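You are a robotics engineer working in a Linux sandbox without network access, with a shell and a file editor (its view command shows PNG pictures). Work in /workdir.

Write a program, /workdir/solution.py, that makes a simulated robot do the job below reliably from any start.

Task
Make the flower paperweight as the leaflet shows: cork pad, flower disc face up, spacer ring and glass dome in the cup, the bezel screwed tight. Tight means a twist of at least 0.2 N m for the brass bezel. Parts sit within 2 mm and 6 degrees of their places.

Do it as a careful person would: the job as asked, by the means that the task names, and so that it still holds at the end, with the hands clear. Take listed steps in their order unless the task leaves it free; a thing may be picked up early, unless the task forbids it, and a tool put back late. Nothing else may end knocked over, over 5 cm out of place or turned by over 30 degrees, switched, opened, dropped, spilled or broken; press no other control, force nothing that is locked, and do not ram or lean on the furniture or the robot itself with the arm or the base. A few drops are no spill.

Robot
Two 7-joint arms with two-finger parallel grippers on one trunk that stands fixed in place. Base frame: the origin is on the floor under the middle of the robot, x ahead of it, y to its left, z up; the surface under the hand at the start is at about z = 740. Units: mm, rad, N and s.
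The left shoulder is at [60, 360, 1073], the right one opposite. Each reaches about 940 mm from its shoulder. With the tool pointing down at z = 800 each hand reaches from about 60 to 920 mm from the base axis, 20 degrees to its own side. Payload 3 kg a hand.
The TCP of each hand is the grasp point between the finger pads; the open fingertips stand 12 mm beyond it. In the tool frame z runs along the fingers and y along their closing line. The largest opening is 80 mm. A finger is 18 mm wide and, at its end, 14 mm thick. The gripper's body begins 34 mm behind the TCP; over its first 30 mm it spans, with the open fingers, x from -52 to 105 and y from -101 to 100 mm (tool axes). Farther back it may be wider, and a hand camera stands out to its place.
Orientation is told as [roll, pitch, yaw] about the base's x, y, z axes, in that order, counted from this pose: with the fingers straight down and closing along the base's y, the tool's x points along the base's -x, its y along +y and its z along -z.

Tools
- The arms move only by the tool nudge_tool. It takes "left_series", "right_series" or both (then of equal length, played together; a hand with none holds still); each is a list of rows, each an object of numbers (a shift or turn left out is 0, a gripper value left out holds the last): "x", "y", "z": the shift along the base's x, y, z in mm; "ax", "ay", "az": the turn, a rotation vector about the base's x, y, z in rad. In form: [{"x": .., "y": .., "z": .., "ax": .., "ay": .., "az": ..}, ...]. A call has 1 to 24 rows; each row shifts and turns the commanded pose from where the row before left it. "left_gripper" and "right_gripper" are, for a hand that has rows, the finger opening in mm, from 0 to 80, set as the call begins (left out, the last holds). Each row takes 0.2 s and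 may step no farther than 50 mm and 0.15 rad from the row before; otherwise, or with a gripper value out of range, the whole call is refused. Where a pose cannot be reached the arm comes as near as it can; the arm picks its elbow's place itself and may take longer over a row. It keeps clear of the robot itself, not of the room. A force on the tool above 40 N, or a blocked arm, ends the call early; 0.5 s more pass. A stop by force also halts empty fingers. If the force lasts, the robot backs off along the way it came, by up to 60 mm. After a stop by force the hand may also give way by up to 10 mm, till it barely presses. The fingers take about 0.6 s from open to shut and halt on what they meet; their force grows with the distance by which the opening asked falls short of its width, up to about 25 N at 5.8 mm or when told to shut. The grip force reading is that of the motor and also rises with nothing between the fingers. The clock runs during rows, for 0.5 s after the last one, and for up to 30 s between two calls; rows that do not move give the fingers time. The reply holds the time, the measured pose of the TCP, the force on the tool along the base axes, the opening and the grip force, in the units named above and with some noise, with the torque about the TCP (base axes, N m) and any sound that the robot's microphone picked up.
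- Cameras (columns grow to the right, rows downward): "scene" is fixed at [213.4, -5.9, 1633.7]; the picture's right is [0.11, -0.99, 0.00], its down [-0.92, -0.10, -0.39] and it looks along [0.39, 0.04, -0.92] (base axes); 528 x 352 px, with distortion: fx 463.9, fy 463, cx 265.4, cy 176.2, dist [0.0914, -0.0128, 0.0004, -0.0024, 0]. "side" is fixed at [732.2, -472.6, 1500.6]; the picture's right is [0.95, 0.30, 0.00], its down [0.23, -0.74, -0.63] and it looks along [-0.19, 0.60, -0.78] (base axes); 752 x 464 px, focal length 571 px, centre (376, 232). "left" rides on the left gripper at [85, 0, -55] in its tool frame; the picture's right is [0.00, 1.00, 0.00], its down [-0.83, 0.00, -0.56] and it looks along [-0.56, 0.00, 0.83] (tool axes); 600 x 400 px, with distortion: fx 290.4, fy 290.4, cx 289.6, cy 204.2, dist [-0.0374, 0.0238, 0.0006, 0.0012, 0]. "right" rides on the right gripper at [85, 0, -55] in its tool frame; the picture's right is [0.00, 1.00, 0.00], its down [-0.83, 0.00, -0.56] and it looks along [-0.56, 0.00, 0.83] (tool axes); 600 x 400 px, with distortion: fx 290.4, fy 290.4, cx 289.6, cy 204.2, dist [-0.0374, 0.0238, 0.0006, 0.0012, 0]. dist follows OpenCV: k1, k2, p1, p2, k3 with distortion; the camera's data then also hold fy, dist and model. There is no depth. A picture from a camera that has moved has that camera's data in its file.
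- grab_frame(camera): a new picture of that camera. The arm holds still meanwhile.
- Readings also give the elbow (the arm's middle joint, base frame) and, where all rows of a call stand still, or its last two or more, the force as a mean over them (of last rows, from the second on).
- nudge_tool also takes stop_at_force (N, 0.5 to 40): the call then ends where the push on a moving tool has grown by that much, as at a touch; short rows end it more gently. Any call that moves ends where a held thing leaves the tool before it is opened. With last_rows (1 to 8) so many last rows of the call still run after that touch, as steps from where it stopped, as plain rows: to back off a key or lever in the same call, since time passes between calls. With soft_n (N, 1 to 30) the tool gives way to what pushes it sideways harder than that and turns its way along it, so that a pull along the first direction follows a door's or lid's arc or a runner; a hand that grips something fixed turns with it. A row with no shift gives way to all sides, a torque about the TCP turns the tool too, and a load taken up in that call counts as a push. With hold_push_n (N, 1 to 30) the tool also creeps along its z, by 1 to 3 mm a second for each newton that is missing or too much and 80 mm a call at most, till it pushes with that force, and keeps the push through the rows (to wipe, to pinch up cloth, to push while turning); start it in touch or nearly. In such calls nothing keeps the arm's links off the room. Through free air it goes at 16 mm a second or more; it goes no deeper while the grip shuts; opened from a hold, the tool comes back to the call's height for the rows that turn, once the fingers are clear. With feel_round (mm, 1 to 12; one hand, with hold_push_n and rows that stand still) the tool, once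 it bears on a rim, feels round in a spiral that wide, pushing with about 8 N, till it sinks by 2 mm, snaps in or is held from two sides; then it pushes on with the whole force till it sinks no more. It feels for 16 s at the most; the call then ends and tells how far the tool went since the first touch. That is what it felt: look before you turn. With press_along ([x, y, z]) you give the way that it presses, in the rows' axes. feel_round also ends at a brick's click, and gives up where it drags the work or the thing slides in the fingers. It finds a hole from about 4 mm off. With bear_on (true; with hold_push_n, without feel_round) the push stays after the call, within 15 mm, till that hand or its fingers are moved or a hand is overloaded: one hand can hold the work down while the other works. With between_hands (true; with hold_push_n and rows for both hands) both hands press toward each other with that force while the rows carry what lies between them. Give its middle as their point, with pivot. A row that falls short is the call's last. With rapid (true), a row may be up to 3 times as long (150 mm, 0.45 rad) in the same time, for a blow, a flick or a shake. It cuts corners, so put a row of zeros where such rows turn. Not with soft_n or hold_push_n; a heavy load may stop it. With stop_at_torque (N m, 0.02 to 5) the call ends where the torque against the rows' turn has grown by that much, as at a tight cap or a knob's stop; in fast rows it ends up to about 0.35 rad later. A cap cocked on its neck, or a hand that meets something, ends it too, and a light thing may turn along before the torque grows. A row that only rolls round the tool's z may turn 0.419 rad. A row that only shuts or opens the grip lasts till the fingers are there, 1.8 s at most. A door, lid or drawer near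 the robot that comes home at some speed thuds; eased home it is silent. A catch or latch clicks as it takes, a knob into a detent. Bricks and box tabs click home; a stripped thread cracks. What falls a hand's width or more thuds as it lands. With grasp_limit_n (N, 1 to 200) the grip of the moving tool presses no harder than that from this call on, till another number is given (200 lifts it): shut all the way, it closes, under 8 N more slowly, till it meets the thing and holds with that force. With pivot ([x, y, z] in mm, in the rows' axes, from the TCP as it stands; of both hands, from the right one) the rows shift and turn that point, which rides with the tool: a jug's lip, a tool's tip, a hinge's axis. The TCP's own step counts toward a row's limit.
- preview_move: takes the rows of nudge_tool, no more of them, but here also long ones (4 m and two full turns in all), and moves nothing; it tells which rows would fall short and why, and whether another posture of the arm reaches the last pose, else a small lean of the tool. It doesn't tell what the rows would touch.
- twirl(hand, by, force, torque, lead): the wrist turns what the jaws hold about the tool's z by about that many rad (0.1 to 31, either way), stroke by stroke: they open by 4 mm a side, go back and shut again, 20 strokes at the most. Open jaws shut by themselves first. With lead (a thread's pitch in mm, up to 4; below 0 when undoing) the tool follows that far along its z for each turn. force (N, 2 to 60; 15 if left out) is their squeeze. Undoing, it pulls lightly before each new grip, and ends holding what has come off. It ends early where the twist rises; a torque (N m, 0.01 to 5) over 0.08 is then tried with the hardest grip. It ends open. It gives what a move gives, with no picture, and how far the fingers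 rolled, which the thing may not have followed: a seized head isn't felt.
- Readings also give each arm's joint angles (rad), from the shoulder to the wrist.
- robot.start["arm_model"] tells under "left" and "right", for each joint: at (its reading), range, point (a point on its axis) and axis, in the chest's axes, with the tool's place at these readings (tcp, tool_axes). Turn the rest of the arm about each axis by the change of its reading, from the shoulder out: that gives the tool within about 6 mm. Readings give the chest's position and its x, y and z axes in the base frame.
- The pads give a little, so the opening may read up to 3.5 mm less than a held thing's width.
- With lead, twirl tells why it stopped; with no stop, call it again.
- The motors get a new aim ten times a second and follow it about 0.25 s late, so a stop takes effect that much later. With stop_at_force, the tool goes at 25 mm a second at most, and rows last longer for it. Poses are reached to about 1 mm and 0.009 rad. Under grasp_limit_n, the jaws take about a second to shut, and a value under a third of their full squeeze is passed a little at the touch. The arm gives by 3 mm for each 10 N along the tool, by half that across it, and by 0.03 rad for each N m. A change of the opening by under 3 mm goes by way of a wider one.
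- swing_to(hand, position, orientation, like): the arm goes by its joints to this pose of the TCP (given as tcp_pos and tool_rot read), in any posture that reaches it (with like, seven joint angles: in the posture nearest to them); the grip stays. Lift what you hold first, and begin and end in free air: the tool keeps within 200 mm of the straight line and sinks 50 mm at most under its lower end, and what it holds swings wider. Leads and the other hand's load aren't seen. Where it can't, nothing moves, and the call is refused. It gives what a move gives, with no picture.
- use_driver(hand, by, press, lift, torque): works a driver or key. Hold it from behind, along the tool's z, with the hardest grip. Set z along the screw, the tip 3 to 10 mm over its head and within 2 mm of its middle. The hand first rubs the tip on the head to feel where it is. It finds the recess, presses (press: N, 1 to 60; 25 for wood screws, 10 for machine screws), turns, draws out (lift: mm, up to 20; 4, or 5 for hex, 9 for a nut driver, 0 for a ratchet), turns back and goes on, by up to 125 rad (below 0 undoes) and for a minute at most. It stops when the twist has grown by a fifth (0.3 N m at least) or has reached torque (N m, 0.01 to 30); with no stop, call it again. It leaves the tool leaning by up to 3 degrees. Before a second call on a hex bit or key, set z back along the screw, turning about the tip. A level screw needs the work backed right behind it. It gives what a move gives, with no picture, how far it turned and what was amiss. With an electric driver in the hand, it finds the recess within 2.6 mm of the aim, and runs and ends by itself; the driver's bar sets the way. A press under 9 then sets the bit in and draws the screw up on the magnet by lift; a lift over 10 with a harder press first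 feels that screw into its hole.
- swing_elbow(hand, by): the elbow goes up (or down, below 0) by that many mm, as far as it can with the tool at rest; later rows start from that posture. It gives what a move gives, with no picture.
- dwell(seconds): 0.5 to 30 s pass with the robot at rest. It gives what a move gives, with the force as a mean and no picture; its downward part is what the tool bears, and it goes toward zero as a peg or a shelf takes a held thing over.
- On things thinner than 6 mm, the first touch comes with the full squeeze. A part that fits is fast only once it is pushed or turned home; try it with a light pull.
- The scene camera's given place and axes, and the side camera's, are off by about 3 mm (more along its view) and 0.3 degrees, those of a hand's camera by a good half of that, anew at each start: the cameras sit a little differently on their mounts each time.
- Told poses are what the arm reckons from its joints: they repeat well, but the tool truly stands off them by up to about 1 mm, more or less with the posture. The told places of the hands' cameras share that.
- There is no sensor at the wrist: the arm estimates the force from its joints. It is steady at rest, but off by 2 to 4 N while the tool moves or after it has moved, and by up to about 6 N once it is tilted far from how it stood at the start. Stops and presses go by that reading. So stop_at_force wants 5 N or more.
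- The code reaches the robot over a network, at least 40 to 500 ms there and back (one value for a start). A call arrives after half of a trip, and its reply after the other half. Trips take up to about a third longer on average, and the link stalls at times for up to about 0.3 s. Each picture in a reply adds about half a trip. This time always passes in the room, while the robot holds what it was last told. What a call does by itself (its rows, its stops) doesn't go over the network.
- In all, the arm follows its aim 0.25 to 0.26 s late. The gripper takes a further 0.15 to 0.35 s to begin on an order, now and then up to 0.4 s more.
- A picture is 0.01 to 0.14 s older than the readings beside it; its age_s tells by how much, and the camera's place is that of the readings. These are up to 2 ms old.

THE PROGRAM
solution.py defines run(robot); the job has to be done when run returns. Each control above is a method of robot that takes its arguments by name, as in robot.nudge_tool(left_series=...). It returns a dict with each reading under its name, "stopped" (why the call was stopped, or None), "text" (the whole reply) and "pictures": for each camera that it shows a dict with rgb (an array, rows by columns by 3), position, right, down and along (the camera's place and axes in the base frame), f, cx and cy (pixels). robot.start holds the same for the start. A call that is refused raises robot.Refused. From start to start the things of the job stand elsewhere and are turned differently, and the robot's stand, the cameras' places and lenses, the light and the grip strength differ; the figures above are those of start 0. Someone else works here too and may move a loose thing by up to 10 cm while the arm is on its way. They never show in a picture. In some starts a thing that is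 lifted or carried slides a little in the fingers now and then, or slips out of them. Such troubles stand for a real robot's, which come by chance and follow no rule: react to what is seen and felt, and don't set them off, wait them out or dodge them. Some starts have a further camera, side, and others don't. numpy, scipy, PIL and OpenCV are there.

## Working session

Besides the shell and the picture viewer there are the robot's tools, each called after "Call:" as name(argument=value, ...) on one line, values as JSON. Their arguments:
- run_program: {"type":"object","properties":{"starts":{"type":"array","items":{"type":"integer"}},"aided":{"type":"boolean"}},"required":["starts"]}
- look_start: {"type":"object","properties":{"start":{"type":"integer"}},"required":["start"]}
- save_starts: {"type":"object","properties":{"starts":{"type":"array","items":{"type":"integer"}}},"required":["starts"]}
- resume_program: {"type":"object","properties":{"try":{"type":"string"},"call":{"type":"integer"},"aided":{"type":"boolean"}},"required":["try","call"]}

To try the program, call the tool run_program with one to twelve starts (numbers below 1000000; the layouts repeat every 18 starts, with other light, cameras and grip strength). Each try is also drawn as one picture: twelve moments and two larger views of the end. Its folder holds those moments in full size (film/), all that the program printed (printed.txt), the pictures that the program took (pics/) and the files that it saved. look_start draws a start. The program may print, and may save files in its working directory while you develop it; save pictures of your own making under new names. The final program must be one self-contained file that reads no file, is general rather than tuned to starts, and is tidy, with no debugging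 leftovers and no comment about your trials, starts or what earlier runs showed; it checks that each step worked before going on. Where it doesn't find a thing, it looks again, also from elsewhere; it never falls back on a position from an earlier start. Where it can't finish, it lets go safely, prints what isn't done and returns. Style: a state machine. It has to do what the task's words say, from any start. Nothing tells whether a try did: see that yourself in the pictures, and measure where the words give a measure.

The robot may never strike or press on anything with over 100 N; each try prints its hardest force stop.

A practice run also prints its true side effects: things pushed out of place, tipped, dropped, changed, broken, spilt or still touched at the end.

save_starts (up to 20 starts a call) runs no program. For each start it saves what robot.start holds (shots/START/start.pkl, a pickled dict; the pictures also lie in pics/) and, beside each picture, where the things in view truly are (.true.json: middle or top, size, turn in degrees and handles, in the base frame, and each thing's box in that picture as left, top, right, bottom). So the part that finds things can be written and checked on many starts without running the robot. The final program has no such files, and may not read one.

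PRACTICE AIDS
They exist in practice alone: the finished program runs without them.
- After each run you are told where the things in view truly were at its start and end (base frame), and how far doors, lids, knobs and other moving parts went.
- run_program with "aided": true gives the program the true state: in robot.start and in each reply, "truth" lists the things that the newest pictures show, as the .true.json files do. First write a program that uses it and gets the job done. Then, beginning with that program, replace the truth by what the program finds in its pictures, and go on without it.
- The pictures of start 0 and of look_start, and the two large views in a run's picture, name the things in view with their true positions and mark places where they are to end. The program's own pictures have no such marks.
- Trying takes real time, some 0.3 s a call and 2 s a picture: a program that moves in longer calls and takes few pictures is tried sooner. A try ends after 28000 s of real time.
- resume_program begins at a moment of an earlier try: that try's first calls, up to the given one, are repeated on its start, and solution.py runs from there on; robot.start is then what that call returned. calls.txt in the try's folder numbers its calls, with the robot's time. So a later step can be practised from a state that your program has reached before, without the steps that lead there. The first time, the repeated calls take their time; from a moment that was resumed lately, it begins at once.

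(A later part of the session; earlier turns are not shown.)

Call:
run_program(starts=[1,3,4,5,7,8,10,11,13,14,15,17], aided=true)

```text
start 1: the program ran to its end; ended at 513 s after 242 calls; force stops 0; side effects: none; picture: runs/035_start1/film.png
truly, at the start (base frame, mm): marble base middle [686.0, -65.0, 757.0], turned 175.0 degrees; cork pad middle [660.0, 58.0, 754.0], turned -111.0 degrees; flower disc middle [590.0, 85.0, 753.0], turned -111.0 degrees; spacer ring middle [730.0, 32.0, 753.0], turned -111.0 degrees; glass dome middle [564.0, -88.0, 755.0], turned 74.0 degrees; brass bezel middle [605.0, -230.0, 746.0], turned 56.0 degrees; letter t block middle [680.0, -370.0, 752.0], turned -93.0 degrees; letter n block middle [610.0, -435.0, 752.0], turned -92.0 degrees; disc rest middle [660.0, 58.0, 746.0], turned -111.0 degrees; letter h block middle [685.0, -435.0, 752.0], turned -86.0 degrees; fern block middle [756.0, -405.0, 752.0], turned -88.0 degrees
truly, at the end (base frame, mm): marble base middle [724.0, -131.0, 757.0], turned 170.0 degrees; cork pad middle [747.0, -134.0, 765.0], turned 111.0 degrees; flower disc middle [747.0, -134.0, 769.0], turned 171.0 degrees; spacer ring middle [742.0, -79.0, 741.0], turned -111.0 degrees; glass dome middle [564.0, -88.0, 755.0], turned 74.0 degrees; brass bezel middle [605.0, -230.0, 746.0], turned 56.0 degrees; letter n block middle [610.0, -435.0, 752.0], turned -92.0 degrees; letter h block middle [685.0, -435.0, 752.0], turned -86.0 degrees; letter t block middle [680.0, -370.0, 752.0], turned -93.0 degrees; type chase middle [700.0, -580.0, 747.0], turned -90.0 degrees; fern block middle [756.0, -405.0, 752.0], turned -88.0 degrees
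! drop cork pad row 4 of 7 at 92
Stopped in PLACE: dropped
! drop flower disc row 8 of 11 at 35
Stopped in PLACE: dropped
! drop spacer ring row 2 of 5 at 101
Stopped in PLACE: dropped
Not finished, as no hand can get at the spacer ring: the spacer ring is not in place, the glass dome is not in place, the brass bezel is not in place, the bezel is not ti
! time 512.8

start 3: the program ran to its end; ended at 749 s after 354 calls; force stops 0; side effects: none; picture: runs/035_start3/film.png
truly, at the start (base frame, mm): marble base middle [673.0, 39.0, 757.0], turned -141.0 degrees; cork pad middle [710.0, 194.0, 754.0], turned -92.0 degrees; flower disc middle [635.0, 197.0, 753.0], turned -92.0 degrees; spacer ring middle [785.0, 192.0, 753.0], turned -92.0 degrees; glass dome middle [665.0, -194.0, 755.0], turned -140.0 degrees; brass bezel middle [643.0, -101.0, 746.0], turned 55.0 degrees; disc rest middle [710.0, 194.0, 746.0], turned -92.0 degrees; letter t block middle [730.0, -270.0, 752.0], turned -93.0 degrees; letter n block middle [660.0, -335.0, 752.0], turned -92.0 degrees; letter h block middle [735.0, -335.0, 752.0], turned -86.0 degrees; fern block middle [806.0, -305.0, 752.0], turned -88.0 degrees; type chase middle [750.0, -480.0, 747.0], turned -90.0 degrees; leaflet middle [948.0, 73.0, 873.0], turned -90.0 degrees
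truly, at the end (base frame, mm): marble base middle [671.0, 56.0, 757.0], turned -135.0 degrees; cork pad middle [688.0, 73.0, 765.0], turned -86.0 degrees; flower disc middle [688.0, 72.0, 769.0], turned -135.0 degrees; spacer ring middle [688.0, 72.0, 772.0], turned -80.0 degrees; glass dome middle [715.0, -32.0, 758.0], turned 141.0 degrees; brass bezel middle [643.0, -101.0, 746.0], turned 55.0 degrees; letter n block middle [660.0, -335.0, 752.0], turned -92.0 degrees; type chase middle [750.0, -480.0, 747.0], turned -90.0 degrees; letter h block middle [735.0, -335.0, 752.0], turned -86.0 degrees; letter t block middle [730.0, -270.0, 752.0], turned -93.0 degrees; disc rest middle [710.0, 194.0, 746.0], turned -92.0 degrees
! drop cork pad row 4 of 5 at 29
Stopped in PLACE: dropped
! drop flower disc row 4 of 7 at 66
Stopped in PLACE: dropped
! drop spacer ring row 2 of 5 at 101
Stopped in PLACE: dropped
! drop glass dome row 6 of 8 at 64
Stopped in PLACE: dropped
Not finished, as the step PICK keeps failing: the glass dome is not in place, the brass bezel is not in place, the bezel is not tight.
! time 748.7

start 4: the program ran to its end; ended at 501 s after 217 calls; force stops 0; side effects: none; picture: runs/035_start4/film.png
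truly, at the start (base frame, mm): marble base middle [788.0, -12.0, 757.0], turned -33.0 degrees; cork pad middle [757.0, 136.0, 754.0], turned -89.0 degrees; flower disc middle [682.0, 134.0, 753.0], turned -89.0 degrees; spacer ring middle [832.0, 137.0, 753.0], turned -89.0 degrees; glass dome middle [801.0, -251.0, 755.0], turned 62.0 degrees; brass bezel middle [687.0, -216.0, 746.0], turned 35.0 degrees; disc rest middle [757.0, 136.0, 746.0], turned -89.0 degrees; letter n block middle [710.0, -385.0, 752.0], turned -92.0 degrees
truly, at the end (base frame, mm): marble base middle [787.0, -15.0, 757.0], turned -32.0 degrees; cork pad middle [767.0, -1.0, 765.0], turned -53.0 degrees; flower disc middle [767.0, -2.0, 769.0], turned -34.0 degrees; spacer ring middle [820.0, 21.0, 752.0], turned -148.0 degrees; glass dome middle [801.0, -251.0, 755.0], turned 62.0 degrees; brass bezel middle [687.0, -216.0, 746.0], turned 35.0 degrees; letter n block middle [710.0, -385.0, 752.0], turned -92.0 degrees; letter h block middle [785.0, -385.0, 752.0], turned -86.0 degrees; letter t block middle [780.0, -320.0, 752.0], turned -93.0 degrees; type chase middle [800.0, -530.0, 747.0], turned -90.0 degrees
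! drop cork pad row 1 of 4 at 103
Stopped in PLACE: dropped
! drop flower disc row 7 of 8 at 19
Stopped in PLACE: dropped
! drop spacer ring row 3 of 5 at 61
Stopped in PLACE: dropped
Stopped in PICK: the spacer ring is not in the fingers
Not finished, as no hand can get at the spacer ring: the spacer ring is not in place, the glass dome is not in place, the brass bezel is not in place, the bezel is not ti
! time 501.4

start 5: the program ran to its end; ended at 484 s after 286 calls; force stops 0; side effects: none; picture: runs/035_start5/film.png
truly, at the start (base frame, mm): marble base middle [602.0, 0.0, 757.0], turned 174.0 degrees; cork pad middle [624.0, 156.0, 754.0], turned -120.0 degrees; flower disc middle [559.0, 193.0, 753.0], turned -120.0 degrees; spacer ring middle [690.0, 118.0, 753.0], turned -120.0 degrees; glass dome middle [699.0, -99.0, 755.0], turned 175.0 degrees; brass bezel middle [599.0, -238.0, 746.0], turned 139.0 degrees; letter t block middle [630.0, -320.0, 752.0], turned -93.0 degrees; letter n block middle [560.0, -385.0, 752.0], turned -92.0 degrees; letter h block middle [635.0, -385.0, 752.0], turned -86.0 degrees; fern block middle [706.0, -355.0, 752.0], turned -88.0 degrees; disc rest middle [624.0, 156.0, 746.0], turned -120.0 degrees; type chase middle [650.0, -530.0, 747.0], turned -90.0 degrees; leaflet middle [847.0, -530.0, 873.0], turned -90.0 degrees; leaflet middle [844.0, 10.0, 873.0], turned -90.0 degrees
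truly, at the end (base frame, mm): marble base middle [602.0, 0.0, 757.0], turned 174.0 degrees; cork pad middle [626.0, -2.0, 765.0], turned -121.0 degrees; flower disc middle [625.0, -2.0, 769.0], turned 176.0 degrees; spacer ring middle [626.0, -2.0, 772.0], turned -120.0 degrees; glass dome middle [627.0, -2.0, 788.0], turned 174.0 degrees; brass bezel middle [626.0, -2.0, 778.0], turned 146.0 degrees; letter n block middle [560.0, -385.0, 752.0], turned -92.0 degrees; letter h block middle [635.0, -385.0, 752.0], turned -86.0 degrees; type chase middle [650.0, -530.0, 747.0], turned -90.0 degrees; letter t block middle [630.0, -320.0, 752.0], turned -93.0 degrees; fern block middle [706.0, -355.0, 752.0], turned -88.0 degrees; disc rest middle [624.0, 156.0, 746.0], turned -120.0 degrees; daisy block middle [706.0, -695.0, 752.0], turned -88.0 degrees; leaflet middle [847.0, -530.0, 873.0], turned -90.0 degrees
! drop cork pad row 3 of 5 at 64
Stopped in PLACE: dropped
! drop flower disc row 7 of 9 at 46
Stopped in PLACE: dropped
! drop spacer ring row 1 of 4 at 101
Stopped in PLACE: dropped
Stopped in PICK: the glass dome is not in the fingers
! drop glass dome row 0 of 3 at 98
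Stopped in PLACE: dropped
! drop brass bezel row 4 of 7 at 102
Stopped in PLACE: dropped
The paperweight is assembled; its bezel is down on its seat and withstands a twist of 0.28 N m.
! time 483.8

start 7: the program ran to its end; ended at 608 s after 247 calls; force stops 0; side effects: none; picture: runs/035_start7/film.png
truly, at the start (base frame, mm): marble base middle [607.0, 10.0, 757.0], turned 32.0 degrees; cork pad middle [642.0, 161.0, 754.0], turned -89.0 degrees; flower disc middle [567.0, 160.0, 753.0], turned -89.0 degrees; spacer ring middle [717.0, 162.0, 753.0], turned -89.0 degrees; glass dome middle [723.0, -98.0, 755.0], turned 12.0 degrees; brass bezel middle [694.0, -225.0, 746.0], turned 153.0 degrees; letter t block middle [680.0, -320.0, 752.0], turned -93.0 degrees; letter n block middle [610.0, -385.0, 752.0], turned -92.0 degrees; disc rest middle [642.0, 161.0, 746.0], turned -89.0 degrees; letter h block middle [685.0, -385.0, 752.0], turned -86.0 degrees; fern block middle [756.0, -355.0, 752.0], turned -88.0 degrees; leaflet middle [894.0, 10.0, 873.0], turned -90.0 degrees; type chase middle [700.0, -530.0, 747.0], turned -90.0 degrees
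truly, at the end (base frame, mm): marble base middle [607.0, 10.0, 757.0], turned 32.0 degrees; cork pad middle [587.0, -4.0, 765.0], turned -77.0 degrees; flower disc middle [587.0, -3.0, 769.0], turned 31.0 degrees; spacer ring middle [601.0, 14.0, 774.0], turned -82.0 degrees; glass dome middle [723.0, -98.0, 755.0], turned 12.0 degrees; brass bezel middle [694.0, -225.0, 746.0], turned 153.0 degrees; letter n block middle [610.0, -385.0, 752.0], turned -92.0 degrees; letter h block middle [685.0, -385.0, 752.0], turned -86.0 degrees; letter t block middle [680.0, -320.0, 752.0], turned -93.0 degrees; type chase middle [700.0, -530.0, 747.0], turned -90.0 degrees; fern block middle [756.0, -355.0, 752.0], turned -88.0 degrees; disc rest middle [642.0, 161.0, 746.0], turned -89.0 degrees
! drop cork pad row 3 of 5 at 70
Stopped in PLACE: dropped
! drop flower disc row 15 of 17 at 18
Stopped in PLACE: dropped
! drop spacer ring row 5 of 6 at 35
Stopped in PLACE: dropped
Not finished, as the step CHECK keeps failing: the spacer ring is not in place, the glass dome is not in place, the brass bezel is not in place, the bezel is not tight.
! time 608.2

start 8: the program ran to its end; ended at 364 s after 174 calls; force stops 0; side effects: none; picture: runs/035_start8/film.png
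truly, at the start (base frame, mm): marble base middle [696.0, 112.0, 757.0], turned -129.0 degrees; cork pad middle [716.0, 252.0, 754.0], turned -76.0 degrees; flower disc middle [643.0, 234.0, 753.0], turned -76.0 degrees; spacer ring middle [788.0, 271.0, 753.0], turned -76.0 degrees; glass dome middle [763.0, -44.0, 755.0], turned 77.0 degrees; brass bezel middle [642.0, -18.0, 746.0], turned -141.0 degrees; letter t block middle [730.0, -220.0, 752.0], turned -93.0 degrees; letter n block middle [660.0, -285.0, 752.0], turned -92.0 degrees; letter h block middle [735.0, -285.0, 752.0], turned -86.0 degrees; fern block middle [806.0, -255.0, 752.0], turned -88.0 degrees; type chase middle [750.0, -430.0, 747.0], turned -90.0 degrees; disc rest middle [716.0, 252.0, 746.0], turned -76.0 degrees; leaflet middle [947.0, -430.0, 873.0], turned -90.0 degrees; leaflet middle [947.0, 102.0, 873.0], turned -90.0 degrees
truly, at the end (base frame, mm): marble base middle [696.0, 103.0, 757.0], turned -131.0 degrees; cork pad middle [727.0, 167.0, 756.0], turned -126.0 degrees; flower disc middle [643.0, 234.0, 753.0], turned -76.0 degrees; spacer ring middle [788.0, 271.0, 753.0], turned -76.0 degrees; glass dome middle [763.0, -44.0, 755.0], turned 77.0 degrees; brass bezel middle [642.0, -18.0, 746.0], turned -141.0 degrees; letter n block middle [660.0, -285.0, 752.0], turned -92.0 degrees; type chase middle [750.0, -430.0, 747.0], turned -90.0 degrees; letter h block middle [735.0, -285.0, 752.0], turned -86.0 degrees; disc rest middle [716.0, 252.0, 746.0], turned -76.0 degrees; letter t block middle [730.0, -220.0, 752.0], turned -93.0 degrees
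! drop cork pad row 2 of 4 at 61
Stopped in PLACE: dropped
Not finished, as the step CHECK keeps failing: the cork pad is not in place, the flower disc is not in place, the spacer ring is not in place, the glass dome is not in pl
! time 363.8

start 10: the program ran to its end; ended at 725 s after 345 calls; force stops 0; side effects: none; picture: runs/035_start10/film.png
truly, at the start (base frame, mm): marble base middle [773.0, -24.0, 757.0], turned -93.0 degrees; cork pad middle [705.0, 193.0, 754.0], turned -74.0 degrees; flower disc middle [633.0, 172.0, 753.0], turned -74.0 degrees; spacer ring middle [777.0, 214.0, 753.0], turned -74.0 degrees; glass dome middle [629.0, 48.0, 755.0], turned -71.0 degrees; brass bezel middle [745.0, -141.0, 746.0], turned 66.0 degrees; disc rest middle [705.0, 193.0, 746.0], turned -74.0 degrees; letter n block middle [660.0, -385.0, 752.0], turned -92.0 degrees; letter t block middle [730.0, -320.0, 752.0], turned -93.0 degrees; letter h block middle [735.0, -385.0, 752.0], turned -86.0 degrees; fern block middle [806.0, -355.0, 752.0], turned -88.0 degrees
truly, at the end (base frame, mm): marble base middle [772.0, -24.0, 757.0], turned -92.0 degrees; flower disc middle [774.0, -1.0, 769.0], turned -93.0 degrees; spacer ring middle [773.0, -1.0, 772.0], turned -75.0 degrees; glass dome middle [773.0, 0.0, 788.0], turned -74.0 degrees; brass bezel middle [773.0, 0.0, 778.0], turned 47.0 degrees; letter n block middle [660.0, -385.0, 752.0], turned -92.0 degrees; letter h block middle [735.0, -385.0, 752.0], turned -86.0 degrees; letter t block middle [730.0, -320.0, 752.0], turned -93.0 degrees; type chase middle [750.0, -530.0, 747.0], turned -90.0 degrees; disc rest middle [705.0, 193.0, 746.0], turned -74.0 degrees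; fern block middle [806.0, -355.0, 752.0], turned -88.0 degrees
! drop cork pad row 4 of 6 at 70
Stopped in PLACE: dropped
! drop flower disc row 5 of 7 at 65
Stopped in PLACE: dropped
Stopped in PLACE: stopped in row 5 (left hand): the held thing left the tool; the commanded pose is now the measured one
Stopped in PICK: the spacer ring is not in the fingers
! drop glass dome row 2 of 5 at 92
Stopped in PLACE: dropped
! drop brass bezel row 2 of 5 at 86
Stopped in PLACE: dropped
The paperweight is assembled; its bezel is down on its seat and withstands a twist of 0.28 N m.
! time 724.8

start 11: the program ran to its end; ended at 628 s after 259 calls; force stops 0; side effects: none; picture: runs/035_start11/film.png
truly, at the start (base frame, mm): marble base middle [718.0, -118.0, 757.0], turned -144.0 degrees; cork pad middle [712.0, 200.0, 754.0], turned -76.0 degrees; flower disc middle [639.0, 182.0, 753.0], turned -76.0 degrees; spacer ring middle [785.0, 218.0, 753.0], turned -76.0 degrees; glass dome middle [729.0, 13.0, 755.0], turned -114.0 degrees; brass bezel middle [629.0, 77.0, 746.0], turned 137.0 degrees; letter n block middle [660.0, -335.0, 752.0], turned -92.0 degrees; letter t block middle [730.0, -270.0, 752.0], turned -93.0 degrees; letter h block middle [735.0, -335.0, 752.0], turned -86.0 degrees; disc rest middle [712.0, 200.0, 746.0], turned -76.0 degrees; fern block middle [806.0, -305.0, 752.0], turned -88.0 degrees; type chase middle [750.0, -480.0, 747.0], turned -90.0 degrees
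truly, at the end (base frame, mm): marble base middle [716.0, -118.0, 757.0], turned -144.0 degrees; cork pad middle [736.0, -104.0, 765.0], turned -164.0 degrees; flower disc middle [735.0, -104.0, 769.0], turned -144.0 degrees; spacer ring middle [799.0, -51.0, 741.0], turned -20.0 degrees; glass dome middle [729.0, 13.0, 755.0], turned -114.0 degrees; brass bezel middle [629.0, 77.0, 746.0], turned 137.0 degrees; letter n block middle [660.0, -335.0, 752.0], turned -92.0 degrees; type chase middle [750.0, -480.0, 747.0], turned -90.0 degrees; letter h block middle [735.0, -335.0, 752.0], turned -86.0 degrees; letter t block middle [730.0, -270.0, 752.0], turned -93.0 degrees; disc rest middle [712.0, 200.0, 746.0], turned -76.0 degrees
! drop cork pad row 7 of 9 at 69
Stopped in PLACE: dropped
! drop flower disc row 9 of 10 at 31
Stopped in PLACE: dropped
! drop spacer ring row 9 of 10 at 34
Stopped in PLACE: dropped
Not finished, as no hand can get at the spacer ring: the spacer ring is not in place, the glass dome is not in place, the brass bezel is not in place, the bezel is not ti
! time 627.7

start 13: the program ran to its end; ended at 200 s after 90 calls; force stops 0; side effects: none; picture: runs/035_start13/film.png
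truly, at the start (base frame, mm): marble base middle [573.0, -43.0, 757.0], turned 143.0 degrees; cork pad middle [596.0, 140.0, 754.0], turned -62.0 degrees; flower disc middle [530.0, 104.0, 753.0], turned -62.0 degrees; spacer ring middle [662.0, 176.0, 753.0], turned -62.0 degrees; glass dome middle [503.0, -194.0, 755.0], turned -147.0 degrees; brass bezel middle [699.0, -215.0, 746.0], turned -96.0 degrees; disc rest middle [596.0, 140.0, 746.0], turned -62.0 degrees; letter n block middle [560.0, -385.0, 752.0], turned -92.0 degrees; letter t block middle [630.0, -320.0, 752.0], turned -93.0 degrees; letter h block middle [635.0, -385.0, 752.0], turned -86.0 degrees; fern block middle [706.0, -355.0, 752.0], turned -88.0 degrees; leaflet middle [844.0, 10.0, 873.0], turned -90.0 degrees; type chase middle [650.0, -530.0, 747.0], turned -90.0 degrees
truly, at the end (base frame, mm): marble base middle [574.0, -43.0, 757.0], turned 143.0 degrees; cork pad middle [709.0, -18.0, 742.0], turned 39.0 degrees; flower disc middle [530.0, 104.0, 753.0], turned -62.0 degrees; spacer ring middle [662.0, 176.0, 753.0], turned -62.0 degrees; glass dome middle [503.0, -194.0, 755.0], turned -147.0 degrees; brass bezel middle [699.0, -215.0, 746.0], turned -96.0 degrees; letter n block middle [560.0, -385.0, 752.0], turned -92.0 degrees; letter h block middle [635.0, -385.0, 752.0], turned -86.0 degrees; type chase middle [650.0, -530.0, 747.0], turned -90.0 degrees; letter t block middle [630.0, -320.0, 752.0], turned -93.0 degrees; fern block middle [706.0, -355.0, 752.0], turned -88.0 degrees; disc rest middle [596.0, 140.0, 746.0], turned -62.0 degrees; daisy block middle [706.0, -695.0, 752.0], turned -88.0 degrees; leaflet middle [847.0, -530.0, 873.0], turned -90.0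 degrees
! drop cork pad row 4 of 6 at 67
Stopped in PLACE: dropped
Stopped in SET_ASIDE: stopped in row 2 (left hand): the held thing left the tool; the commanded pose is now the measured one
Not finished, as no hand can get at the cork pad: the cork pad is not in place, the flower disc is not in place, the spacer ring is not in place, the glass dome is not in
! time 200.3

start 14: the program ran to its end; ended at 471 s after 235 calls; force stops 0; side effects: none; picture: runs/035_start14/film.png
truly, at the start (base frame, mm): marble base middle [757.0, -105.0, 757.0], turned -62.0 degrees; cork pad middle [769.0, 71.0, 754.0], turned -73.0 degrees; flower disc middle [697.0, 49.0, 753.0], turned -73.0 degrees; spacer ring middle [840.0, 93.0, 753.0], turned -73.0 degrees; glass dome middle [710.0, -251.0, 755.0], turned -34.0 degrees; brass bezel middle [640.0, -125.0, 746.0], turned 45.0 degrees; disc rest middle [769.0, 71.0, 746.0], turned -73.0 degrees; letter n block middle [710.0, -435.0, 752.0], turned -92.0 degrees; leaflet middle [994.0, -40.0, 873.0], turned -90.0 degrees; letter t block middle [780.0, -370.0, 752.0], turned -93.0 degrees; letter h block middle [785.0, -435.0, 752.0], turned -86.0 degrees
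truly, at the end (base frame, mm): marble base middle [802.0, -149.0, 757.0], turned -63.0 degrees; cork pad middle [791.0, -128.0, 765.0], turned -79.0 degrees; flower disc middle [791.0, -127.0, 769.0], turned -63.0 degrees; spacer ring middle [791.0, -127.0, 772.0], turned -101.0 degrees; glass dome middle [784.0, -139.0, 790.0], turned -34.0 degrees; brass bezel middle [640.0, -125.0, 746.0], turned 45.0 degrees; letter n block middle [710.0, -435.0, 752.0], turned -92.0 degrees; letter h block middle [785.0, -435.0, 752.0], turned -86.0 degrees; letter t block middle [780.0, -370.0, 752.0], turned -93.0 degrees
! drop cork pad row 4 of 6 at 67
Stopped in PLACE: dropped
! drop flower disc row 5 of 6 at 34
Stopped in PLACE: dropped
! drop spacer ring row 3 of 4 at 28
Stopped in PLACE: dropped
! drop glass dome row 4 of 5 at 30
Stopped in PLACE: dropped
Not finished, as no hand reaches the cup: the glass dome is not in place, the brass bezel is not in place, the bezel is not tight.
! time 470.5

start 15: the program ran to its end; ended at 1572 s after 512 calls; force stops 0; side effects: none; picture: runs/035_start15/film.png
truly, at the start (base frame, mm): marble base middle [676.0, -198.0, 757.0], turned -67.0 degrees; cork pad middle [650.0, 190.0, 754.0], turned -98.0 degrees; flower disc middle [575.0, 200.0, 753.0], turned -98.0 degrees; spacer ring middle [724.0, 179.0, 753.0], turned -98.0 degrees; glass dome middle [691.0, -64.0, 755.0], turned -122.0 degrees; brass bezel middle [567.0, 80.0, 746.0], turned 137.0 degrees; letter n block middle [610.0, -385.0, 752.0], turned -92.0 degrees; letter t block middle [680.0, -320.0, 752.0], turned -93.0 degrees; letter h block middle [685.0, -385.0, 752.0], turned -86.0 degrees; fern block middle [756.0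, -355.0, 752.0], turned -88.0 degrees; type chase middle [700.0, -530.0, 747.0], turned -90.0 degrees; disc rest middle [650.0, 190.0, 746.0], turned -98.0 degrees; leaflet middle [897.0, -530.0, 873.0], turned -90.0 degrees
truly, at the end (base frame, mm): marble base middle [676.0, -199.0, 757.0], turned -67.0 degrees; cork pad middle [666.0, -177.0, 765.0], turned -122.0 degrees; flower disc middle [667.0, -177.0, 769.0], turned -67.0 degrees; spacer ring middle [666.0, -177.0, 772.0], turned -99.0 degrees; glass dome middle [556.0, -95.0, 759.0], turned 58.0 degrees; brass bezel middle [567.0, 80.0, 746.0], turned 137.0 degrees; letter n block middle [610.0, -385.0, 752.0], turned -92.0 degrees; letter h block middle [685.0, -385.0, 752.0], turned -86.0 degrees; letter t block middle [680.0, -320.0, 752.0], turned -93.0 degrees; type chase middle [700.0, -530.0, 747.0], turned -90.0 degrees; fern block middle [756.0, -355.0, 752.0], turned -88.0 degrees; disc rest middle [650.0, 190.0, 746.0], turned -98.0 degrees
! drop cork pad row 8 of 11 at 101
Stopped in PLACE: dropped
! drop flower disc row 10 of 12 at 65
Stopped in PLACE: dropped
Stopped in PLACE: stopped in row 8 (left hand): the held thing left the tool; the commanded pose is now the measured one
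Stopped in PLACE: stopped in row 1 (right hand): the held thing left the tool; the commanded pose is now the measured one
Stopped in PLACE: stopped in row 9 (right hand): the held thing left the tool; the commanded pose is now the measured one
! drop glass dome row 2 of 4 at 57
Stopped in PLACE: dropped
Not finished, as the step PICK keeps failing: the glass dome is not in place, the brass bezel is not in place, the bezel is not tight.
! time 1571.8

start 17: the program ran to its end; ended at 665 s after 273 calls; force stops 0; side effects: none; picture: runs/035_start17/film.png
truly, at the start (base frame, mm): marble base middle [586.0, 67.0, 757.0], turned -106.0 degrees; cork pad middle [670.0, 218.0, 754.0], turned -72.0 degrees; flower disc middle [598.0, 195.0, 753.0], turned -72.0 degrees; spacer ring middle [741.0, 241.0, 753.0], turned -72.0 degrees; glass dome middle [663.0, -132.0, 755.0], turned -137.0 degrees; brass bezel middle [556.0, -122.0, 746.0], turned 170.0 degrees; disc rest middle [670.0, 218.0, 746.0], turned -72.0 degrees; letter n block middle [610.0, -335.0, 752.0], turned -92.0 degrees; letter t block middle [680.0, -270.0, 752.0], turned -93.0 degrees; letter h block middle [685.0, -335.0, 752.0], turned -86.0 degrees; fern block middle [756.0, -305.0, 752.0], turned -88.0 degrees
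truly, at the end (base frame, mm): marble base middle [611.0, -23.0, 757.0], turned -105.0 degrees; cork pad middle [618.0, 0.0, 765.0], turned -63.0 degrees; flower disc middle [618.0, 1.0, 769.0], turned -105.0 degrees; spacer ring middle [627.0, 39.0, 759.0], turned -61.0 degrees; glass dome middle [663.0, -132.0, 755.0], turned -137.0 degrees; brass bezel middle [556.0, -122.0, 746.0], turned 170.0 degrees; letter n block middle [610.0, -335.0, 752.0], turned -92.0 degrees; type chase middle [700.0, -480.0, 747.0], turned -90.0 degrees; letter h block middle [685.0, -335.0, 752.0], turned -86.0 degrees; letter t block middle [680.0, -270.0, 752.0], turned -93.0 degrees; disc rest middle [670.0, 218.0, 746.0], turned -72.0 degrees; fern block middle [756.0, -305.0, 752.0], turned -88.0 degrees; daisy block middle [756.0, -645.0, 752.0], turned -88.0 degrees
! drop cork pad row 5 of 7 at 65
Stopped in PLACE: dropped
Stopped in PICK: the cork pad is not in the fingers
! drop flower disc row 4 of 6 at 64
Stopped in PLACE: dropped
! drop spacer ring row 6 of 8 at 68
Stopped in PLACE: dropped
Stopped in PICK: the spacer ring is not in the fingers
Not finished, as the base, the leaflet or the next part can't be found: the spacer ring is not in place, the glass dome is not in place, the brass bezel is not in place, 
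! time 665.1
```

```bash
cd /workdir; for s in 1 11 13 4 14; do echo "== $s"; tac runs/035_start$s/log.txt | sed '/^! drop/q' | tac | grep -v "look \|glass dome \[\|brass bezel \[" | cut -c1-100 | tail -32 | tr '\n' '|' | tr -s ' '; echo; done
```

```text
== 1
! drop spacer ring row 2 of 5 at 101|Stopped in PLACE: dropped|RECOVER spacer ring right| fell at [[748.0, -136.0, 785.0], [738.0, -35.0, 785.0]] 63.0|CHECK spacer ring right| TRUTH spacer ring [742, -79, 741, 0]| see cup 0.97 [ 747.9 -135.6 775.6] 0.0| see spacer ring 0.54 [ 745. -136.5 770.8] 0.0| above seat -inf| see spacer ring 0.54 [ 748.3 -135.6 773.5] 0.0|SURVEY spacer ring right| cup [ 746. -136. 775.] 0.049 leaflet 802.0| spacer ring [741. -80. 740.] 0.302|CHOOSE spacer ring right|DRAG spacer ring right|Not finished, as no hand can get at the spacer ring: the spacer ring is not in place, the glass dome|! time 512.8|
== 11
RECOVER spacer ring left| fell at [[734.0, -105.0, 784.0]] 62.6|CHECK spacer ring left| TRUTH spacer ring [744, -85, 774, 36]| see cup 0.88 [ 735.5 -102.5 775. ] 0.0| see spacer ring 0.49 [ 738.2 -103.7 770.2] 0.0| above seat -inf| see spacer ring 0.53 [ 733.7 -101.7 775.4] 4.0|SURVEY spacer ring left| cup [ 735. -103. 775.] 0.105 leaflet 854.0| spacer ring [742. -83. 772.] 0.259|CHECK spacer ring left| see cup 0.95 [ 735.5 -104.6 775.9] 0.0| see spacer ring 0.48 [ 732.7 -104.7 771.1] 0.0| above seat -inf| see spacer ring 0.62 [ 736.2 -104.2 773.1] 0.0|SWEEP_IN spacer ring right| settle 0 [-0.46 0.27 -0.21] [0.005 0. 0.004]| settle 1 [-0.21 -0.63 0.19] [ 0.001 0.003 -0.001]|CHECK spacer ring right| TRUTH spacer ring [799, -51, 741, 180]| see cup 0.99 [ 735. -104.4 775.9] 0.0| see spacer ring 0.53 [ 736.7 -102.4 771.1] 0.0| above seat -inf| see spacer ring 0.56 [ 735.8 -104. 773.1] 0.0|SURVEY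 spacer ring right| cup [ 734. -102. 775.] 0.138 leaflet 854.0| spacer ring [797. -50. 740.] 0.298|CHOOSE spacer ring right|DRAG spacer ring right|Not finished, as no hand can get at the spacer ring: the spacer ring is not in place, the glass dome|! time 627.7|
== 13
 felt [592.62 -58.01 763.08] [0.1 0.8 2.1]| above seat -5.16|SURVEY cork pad left| cup [592. -57. 775.] 0.155 leaflet 752.0| cork pad [600. -23. 756.] 0.138| flower disc [531. 105. 752.] 0.702| spacer ring [663. 176. 752.] 0.313|CHOOSE cork pad left|PICK cork pad left| see cork pad 0.88 [597.3 -23.6 759.4] 66.4| stance -2.14 0.0 1.4 580| felt [598.71 -20.68 759.9 ] [1.4 0.2 1.5]| felt [600.33 -18.36 760. ] [-0.5 0. 3.1]| felt [602.04 -15.53 759.7 ] [-0.6 2.1 3. ]| grip 42.9|SET_ASIDE cork pad left|Stopped in SET_ASIDE: stopped in row 2 (left hand): the held thing left the tool; the commanded pose|RECOVER cork pad left| fell at [[669.0, 1.0, 817.0]] 13.7|SURVEY cork pad left| TRUTH cork pad [709, -18, 742, 0]| cup [593. -57. 775.] 0.175 leaflet 750.0| cork pad [707. -17. 747.] 0.782| flower disc [531. 105. 752.] 0.711| spacer ring [663. 176. 752.] 0.295|CHOOSE cork pad left|PICK cork pad left| see cork pad 0.97 [711.5 -18.9 738.5] 3.0|CHOOSE cork pad left|DRAG cork pad left|Not finished, as no hand can get at the cork pad: the cork pad is not in place, the flower disc is n|! time 200.3|
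== 4
 see cup 0.9 [768.8 -0. 775.6] 0.0| see spacer ring 0.47 [7.722e+02 3.000e-01 7.708e+02] 0.0| above seat -inf| see spacer ring 0.43 [ 7.700e+02 -7.000e-01 7.725e+02] 0.0|SURVEY spacer ring left| cup [767. 2. 775.] 0.127 leaflet 902.0| spacer ring [766. 2. 775.] 0.067| cup [767. 1. 775.] 0.095 leaflet 902.0| spacer ring [785. 28. 760.] 0.081| cup [767. 1. 775.] 0.095 leaflet 902.0| spacer ring [788. 27. 760.] 0.077|CHOOSE spacer ring left|PICK spacer ring left| see spacer ring 0.49 [778.9 14.9 747.3] 12.7| stance 1.09 0.34 21.1 697| grip 2.1|Stopped in PICK: the spacer ring is not in the fingers|RECOVER spacer ring right| fell at [[790.0, 30.0, 755.0]] 2.3|CHECK spacer ring right| TRUTH spacer ring [820, 21, 752, 29]| see cup 0.95 [767.5 -3. 775.6] 0.0| see spacer ring 0.54 [770.5 -5. 770.8] 0.0| above seat -inf| see spacer ring 0.53 [768.5 -3.6 772.4] 0.0|SURVEY spacer ring left| cup [767. -1. 775.] 0.14 leaflet 902.0| spacer ring [822. 22. 750.] 0.149|CHOOSE spacer ring left|DRAG spacer ring left|Not finished, as no hand can get at the spacer ring: the spacer ring is not in place, the glass dome|! time 501.4|
== 14
! drop glass dome row 4 of 5 at 30|Stopped in PLACE: dropped|RECOVER glass dome right| fell at [[792.0, -129.0, 790.0]] 56.4|CHECK glass dome right| felt [ 792.63 -129.14 805.4 ] [-0.9 -0.5 3.8]| above seat 1.53| see glass dome 0.84 [ 785.5 -139.7 775.4] 0.0|LIFT_OUT glass dome right|Not finished, as no hand reaches the cup: the glass dome is not in place, the brass bezel is not in |! time 470.5|
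```

```bash
cd /workdir && for s in 7 8 17 3; do echo "== $s"; tac runs/035_start$s/log.txt | sed '/^! drop/q' | tac | grep -v "brass bezel \[" | cut -c1-100 | head -75 | tr '\n' '|' | tr -s ' '; echo; done
```

```text
== 7
! drop spacer ring row 5 of 6 at 35|Stopped in PLACE: dropped|RECOVER spacer ring left| fell at [[588.0, -3.0, 784.0]] 63.3|CHECK spacer ring left| TRUTH spacer ring [601, 14, 774, 35]| look 26 left| see cup 0.92 [587.7 -3.1 775.5] 0.0| see spacer ring 0.48 [585.2 -1.3 770.7] 0.0| above seat -inf| see spacer ring 0.56 [575.9 -3.6 786.3] 3.8|SURVEY spacer ring left| look 27 left| look 28 right| look 29 left| look 30 right| cup [587. -3. 775.] 0.095 leaflet 804.0| spacer ring [602. 13. 772.] 0.275| glass dome [724. -98. 740.] 0.246|CHECK spacer ring left| look 31 left| see cup 0.9 [588.1 -3.2 775.3] 0.0| see spacer ring 0.3 [592.4 -6.9 770.5] 0.0| above seat -inf| see spacer ring 0.42 [586.2 -2.4 778.1] 0.0|SURVEY spacer ring left| look 32 left| look 33 right| look 34 left| look 35 right| cup [587. -2. 775.] 0.091 leaflet 802.0| spacer ring [602. 13. 772.] 0.287| glass dome [723. -97. 740.] 0.233|CHECK spacer ring left| look 36 left| see cup 0.93 [587.9 -2.9 775.5] 0.0| see spacer ring 0.33 [592.4 -7. 770.7] 0.0| above seat -inf| see spacer ring 0.47 [586.3 -1.7 778.2] 0.0|SURVEY spacer ring left| look 37 left| look 38 right| look 39 left| look 40 right| cup [587. -2. 775.] 0.095 leaflet 802.0| spacer ring [602. 15. 772.] 0.295| glass dome [724. -97. 740.] 0.245|CHECK spacer ring left| look 41 left| see cup 0.92 [588.2 -3.2 775.5] 0.0| see spacer ring 0.3 [592.7 -7.3 770.7] 0.0| above seat -inf| see spacer ring 0.52 [587.8 -3.1 775.1] 0.0|SURVEY spacer ring left| look 42 left| look 43 right| look 44 left| look 45 right| cup [587. -3. 775.] 0.085 leaflet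 802.0| spacer ring [602. 15. 772.] 0.303| glass dome [723. -98. 740.] 0.233|CHECK spacer ring left| look 46 left| see cup 0.86 [588.1 -3. 775.7] 0.0| see spacer ring 0.33 [592.7 -7.2 770.9] 0.0| above seat -inf| see spacer ring 0.47 [587.7 -3. 775.3] 0.0|SURVEY spacer ring left| look 47 left| look 48 right| look 49 left| again [ 1.2 -3.2 -0.9] [0. 0.004 0. ]| look 50 right| cup [588. -2. 775.] 0.093 leaflet 804.0| spacer ring [602. 15. 772.] 0.294|
== 8
! drop cork pad row 2 of 4 at 61|Stopped in PLACE: dropped|RECOVER cork pad left| fell at [[711.0, 130.0, 785.0], [713.0, 192.0, 785.0]] 62.9|CHECK cork pad left| TRUTH cork pad [710, 151, 777, 0]| look 9 left| see cup 0.67 [711.9 130.9 774.5] 0.0| felt [711.06 131.39 779.48] [1.1 1.7 0.2]| above seat 11.75| see cork pad 0.6 [703.2 131.1 784.1] 10.7|SWEEP_IN cork pad left| settle 1 [-0.6 0.44 -0.13] [ 0.003 -0.004 -0.003]| settle 2 [-0.25 0.08 0.17] [-0.002 0. -0.007]|CHECK cork pad left| TRUTH cork pad [715, 149, 776, 40]| look 10 left| see cup 0.34 [707.5 126.1 778.5] 0.0| felt [711.76 131.04 774.3 ] [ 0. 1.7 -1.3]| above seat 6.57| see cork pad 0.74 [718.6 118.1 762.6] 6.3|SWEEP_IN cork pad left| settle 0 [-0.03 0.46 0.07] [ 0.005 -0.002 -0.005]| settle 0 [-0.38 0.4 0.07] [ 0. 0.002 -0.003]|CHECK cork pad left| TRUTH cork pad [725, 166, 757, 46]| look 11 left| see cup 0.33 [713.6 125.7 772.8] 0.0| felt [711.68 131.72 774.6 ] [ 0.1 2.1 -0.2]| above seat 6.87| see cork pad 0.96 [710. 121.9 773.5] 4.2|SWEEP_IN cork pad left| settle 2 [ 0.18 -0.37 0.07] [ 0.002 -0.003 -0. ]| settle 0 [-0.38 -0.02 0.07] [-0.002 0.002 -0.005]|CHECK cork pad left| TRUTH cork pad [725, 166, 756, 44]| look 12 left| see cup 0.27 [708.3 126.7 775.9] 0.0| felt [711.58 131. 774.5 ] [ 0. 2. -1.2]| above seat 6.77| see cork pad 0.95 [710.1 121.8 773.3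] 4.0|SWEEP_IN cork pad left| settle 0 [-0.18 0.63 -0.03] [0.002 0.002 0.002]| settle 0 [-0.3 0.15 -0.03] [ 0.004 0.004 -0.003]|CHECK cork pad left| TRUTH cork pad [726, 166, 756, 43]| look 13 left| see cup 0.38 [713.8 125.6 772.8] 0.0| felt [711.95 130.65 774.6 ] [ 0.8 3. -1.4]| above seat 6.87| see cork pad 0.98 [710.3 121.8 773.6] 4.0|SWEEP_IN cork pad left| settle 0 [-0.13 0.53 0.17] [ 0.002 -0.002 -0. ]| settle 0 [-0.35 -0.1 0.17] [0. 0. 0.]|CHECK cork pad left| TRUTH cork pad [726, 167, 756, 42]| look 14 left| see cup 0.42 [715. 125.6 771.4] 0.0| felt [711.5 131.1 774.4] [-2. 2. -0.6]| above seat 6.67| see cork pad 0.97 [710.1 121.7 773.7] 4.2|SWEEP_IN cork pad left| settle 0 [ 0.22 0.23 -0.23] [ 0.002 0.002 -0.003]| settle 0 [-0.39 -0.02 0.27] [-0.002 0.003 -0.005]|Not finished, as the step CHECK keeps failing: the cork pad is not in place, the flower disc is not |! time 363.8|
== 17
! drop spacer ring row 6 of 8 at 68|Stopped in PLACE: dropped|RECOVER spacer ring left| fell at [[618.0, 0.0, 785.0], [649.0, 62.0, 785.0]] 63.1|CHECK spacer ring left| TRUTH spacer ring [627, 38, 759, 55]| look 42 left| see cup 0.99 [6.176e+02 3.000e-01 7.759e+02] 0.0| see spacer ring 0.36 [6.145e+02 7.000e-01 7.711e+02] 0.0| above seat -inf| see spacer ring 0.41 [613.1 -3.1 780.3] 0.0|SURVEY spacer ring left| look 43 left| look 44 right| look 45 left| look 46 right| cup [617. -1. 775.] 0.096 leaflet 800.0| spacer ring [630. 36. 754.] 0.056| glass dome [ 662. -133. 740.] 0.355| look 47 left| look 48 right| cup [617. -1. 775.] 0.096 leaflet 800.0| spacer ring [629. 40. 759.] 0.173| glass dome [ 663. -133. 740.] 0.298|CHOOSE spacer ring left|PICK spacer ring left| look 49 left| see spacer ring 0.75 [626.4 36.7 757.8] 54.7| stance -1.83 0.0 0.5 572| grip 60.0|Stopped in PICK: the spacer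 ring is not in the fingers|RECOVER spacer ring left| fell at [[628.0, 39.0, 753.0]] 60.0|CHECK spacer ring left| TRUTH spacer ring [627, 39, 759, 54]| look 50 right| see cup 1.0 [ 6.161e+02 -5.000e-01 7.763e+02] 0.0| see spacer ring 0.5 [615.8 2.4 771.5] 0.0| above seat -inf| see spacer ring 0.45 [612.5 -5.3 781.3] 0.0|SURVEY spacer ring right| look 51 right| look 52 left| look 53 left| look 54 right| cup [616. -1. 775.] 0.112 leaflet 800.0| spacer ring [ 793. -291. 752.] 0.042| glass dome [ 662. -133. 740.] 0.343| look 55 left| look 56 right| cup [616. -1. 775.] 0.112 leaflet 800.0| spacer ring [630. 35. 752.] 0.042| glass dome [ 662. -133. 740.] 0.315| look 57 left| look 58 right| cup [616. -1. 775.] 0.096 leaflet 800.0| spacer ring [632. 35. 752.] 0.036| glass dome [ 663. -133. 740.] 0.284|Not finished, as the base, the leaflet or the next part can't be found: the spacer ring is not in pl|! time 665.1|
== 3
! drop glass dome row 6 of 8 at 64|Stopped in PLACE: dropped|RECOVER glass dome right| fell at [[694.0, 52.0, 792.0], [686.0, -8.0, 790.0]] 58.4|CHECK glass dome right| TRUTH glass dome [686, -24, 759, 113]| look 30 right| above seat -inf|SURVEY glass dome right| TRUTH glass dome [686, -24, 759, 112]| look 31 right| look 32 left| look 33 left| look 34 right| cup [689. 74. 775.] 0.09 leaflet 858.0| glass dome [682. -28. 760.] 0.274|CHOOSE glass dome right|PICK glass dome right| again [-2.5 1.9 -2.2] [0.006 0.004 0.008]| look 35 right| see glass dome 0.92 [677.6 -29.7 763.2] 66.9| see glass dome 0.55 [671.9 -39. 745.3] 13.7| stance 0.65 0.0 0.4 619| felt [676.11 -32.12 760.1 ] [ 1.3 -1.9 1.2]| grip 43.2|SET_ASIDE glass dome right| look 36 right| see glass dome 0.37 [607.5 -25.1 807.4] 0.0| felt [600.44 -30.68 760.4 ] [3.3 1.5 0.8]|CHOOSE glass dome right|PICK glass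 dome right| TRUTH glass dome [604, 6, 759, 113]| look 37 right| see glass dome 0.28 [593.3 -34.4 737.4] 0.0| see glass dome 0.35 [604.6 -29.8 740.3] 0.0| TRUTH glass dome [604, 6, 759, 112]| look 38 right| see glass dome 0.4 [603.3 -22.7 745.9] 0.0| see glass dome 0.41 [602.5 -36. 738.5] 0.0|SURVEY glass dome right| look 39 right| look 40 left| look 41 left| look 42 right| cup [689. 73. 775.] 0.089 leaflet 858.0| glass dome [596. 7. 760.] 0.2|CHOOSE glass dome right|PICK glass dome right| look 43 right| see glass dome 0.92 [594. 7.2 763.4] 67.1| see glass dome 0.55 [586.6 11.5 745.4] 6.0| stance -0.04 0.0 0.3 567| grip 43.2|SET_ASIDE glass dome right| look 44 right| see glass dome 0.33 [616.3 121.2 809. ] 0.0| felt [611.1 120.25 758. ] [ 3.1 -0.2 0.5]|CHOOSE glass dome right|PICK glass dome right| TRUTH glass dome [623, 120, 758, 112]| look 45 right| see glass dome 0.44 [625.7 129.3 726.8] 0.0| see glass dome 0.44 [614.4 121.6 738.3] 0.0| look 46 right| see glass dome 0.45 [623.4 128.9 737.4] 0.0| see glass dome 0.45 [617.7 121.7 737.6] 0.0|SURVEY glass dome right| look 47 right| look 48 left| look 49 left| look 50 right| cup [689. 73. 775.] 0.091 leaflet 858.0| glass dome [615. 122. 760.] 0.2|CHOOSE glass dome right|PICK glass dome right|
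```

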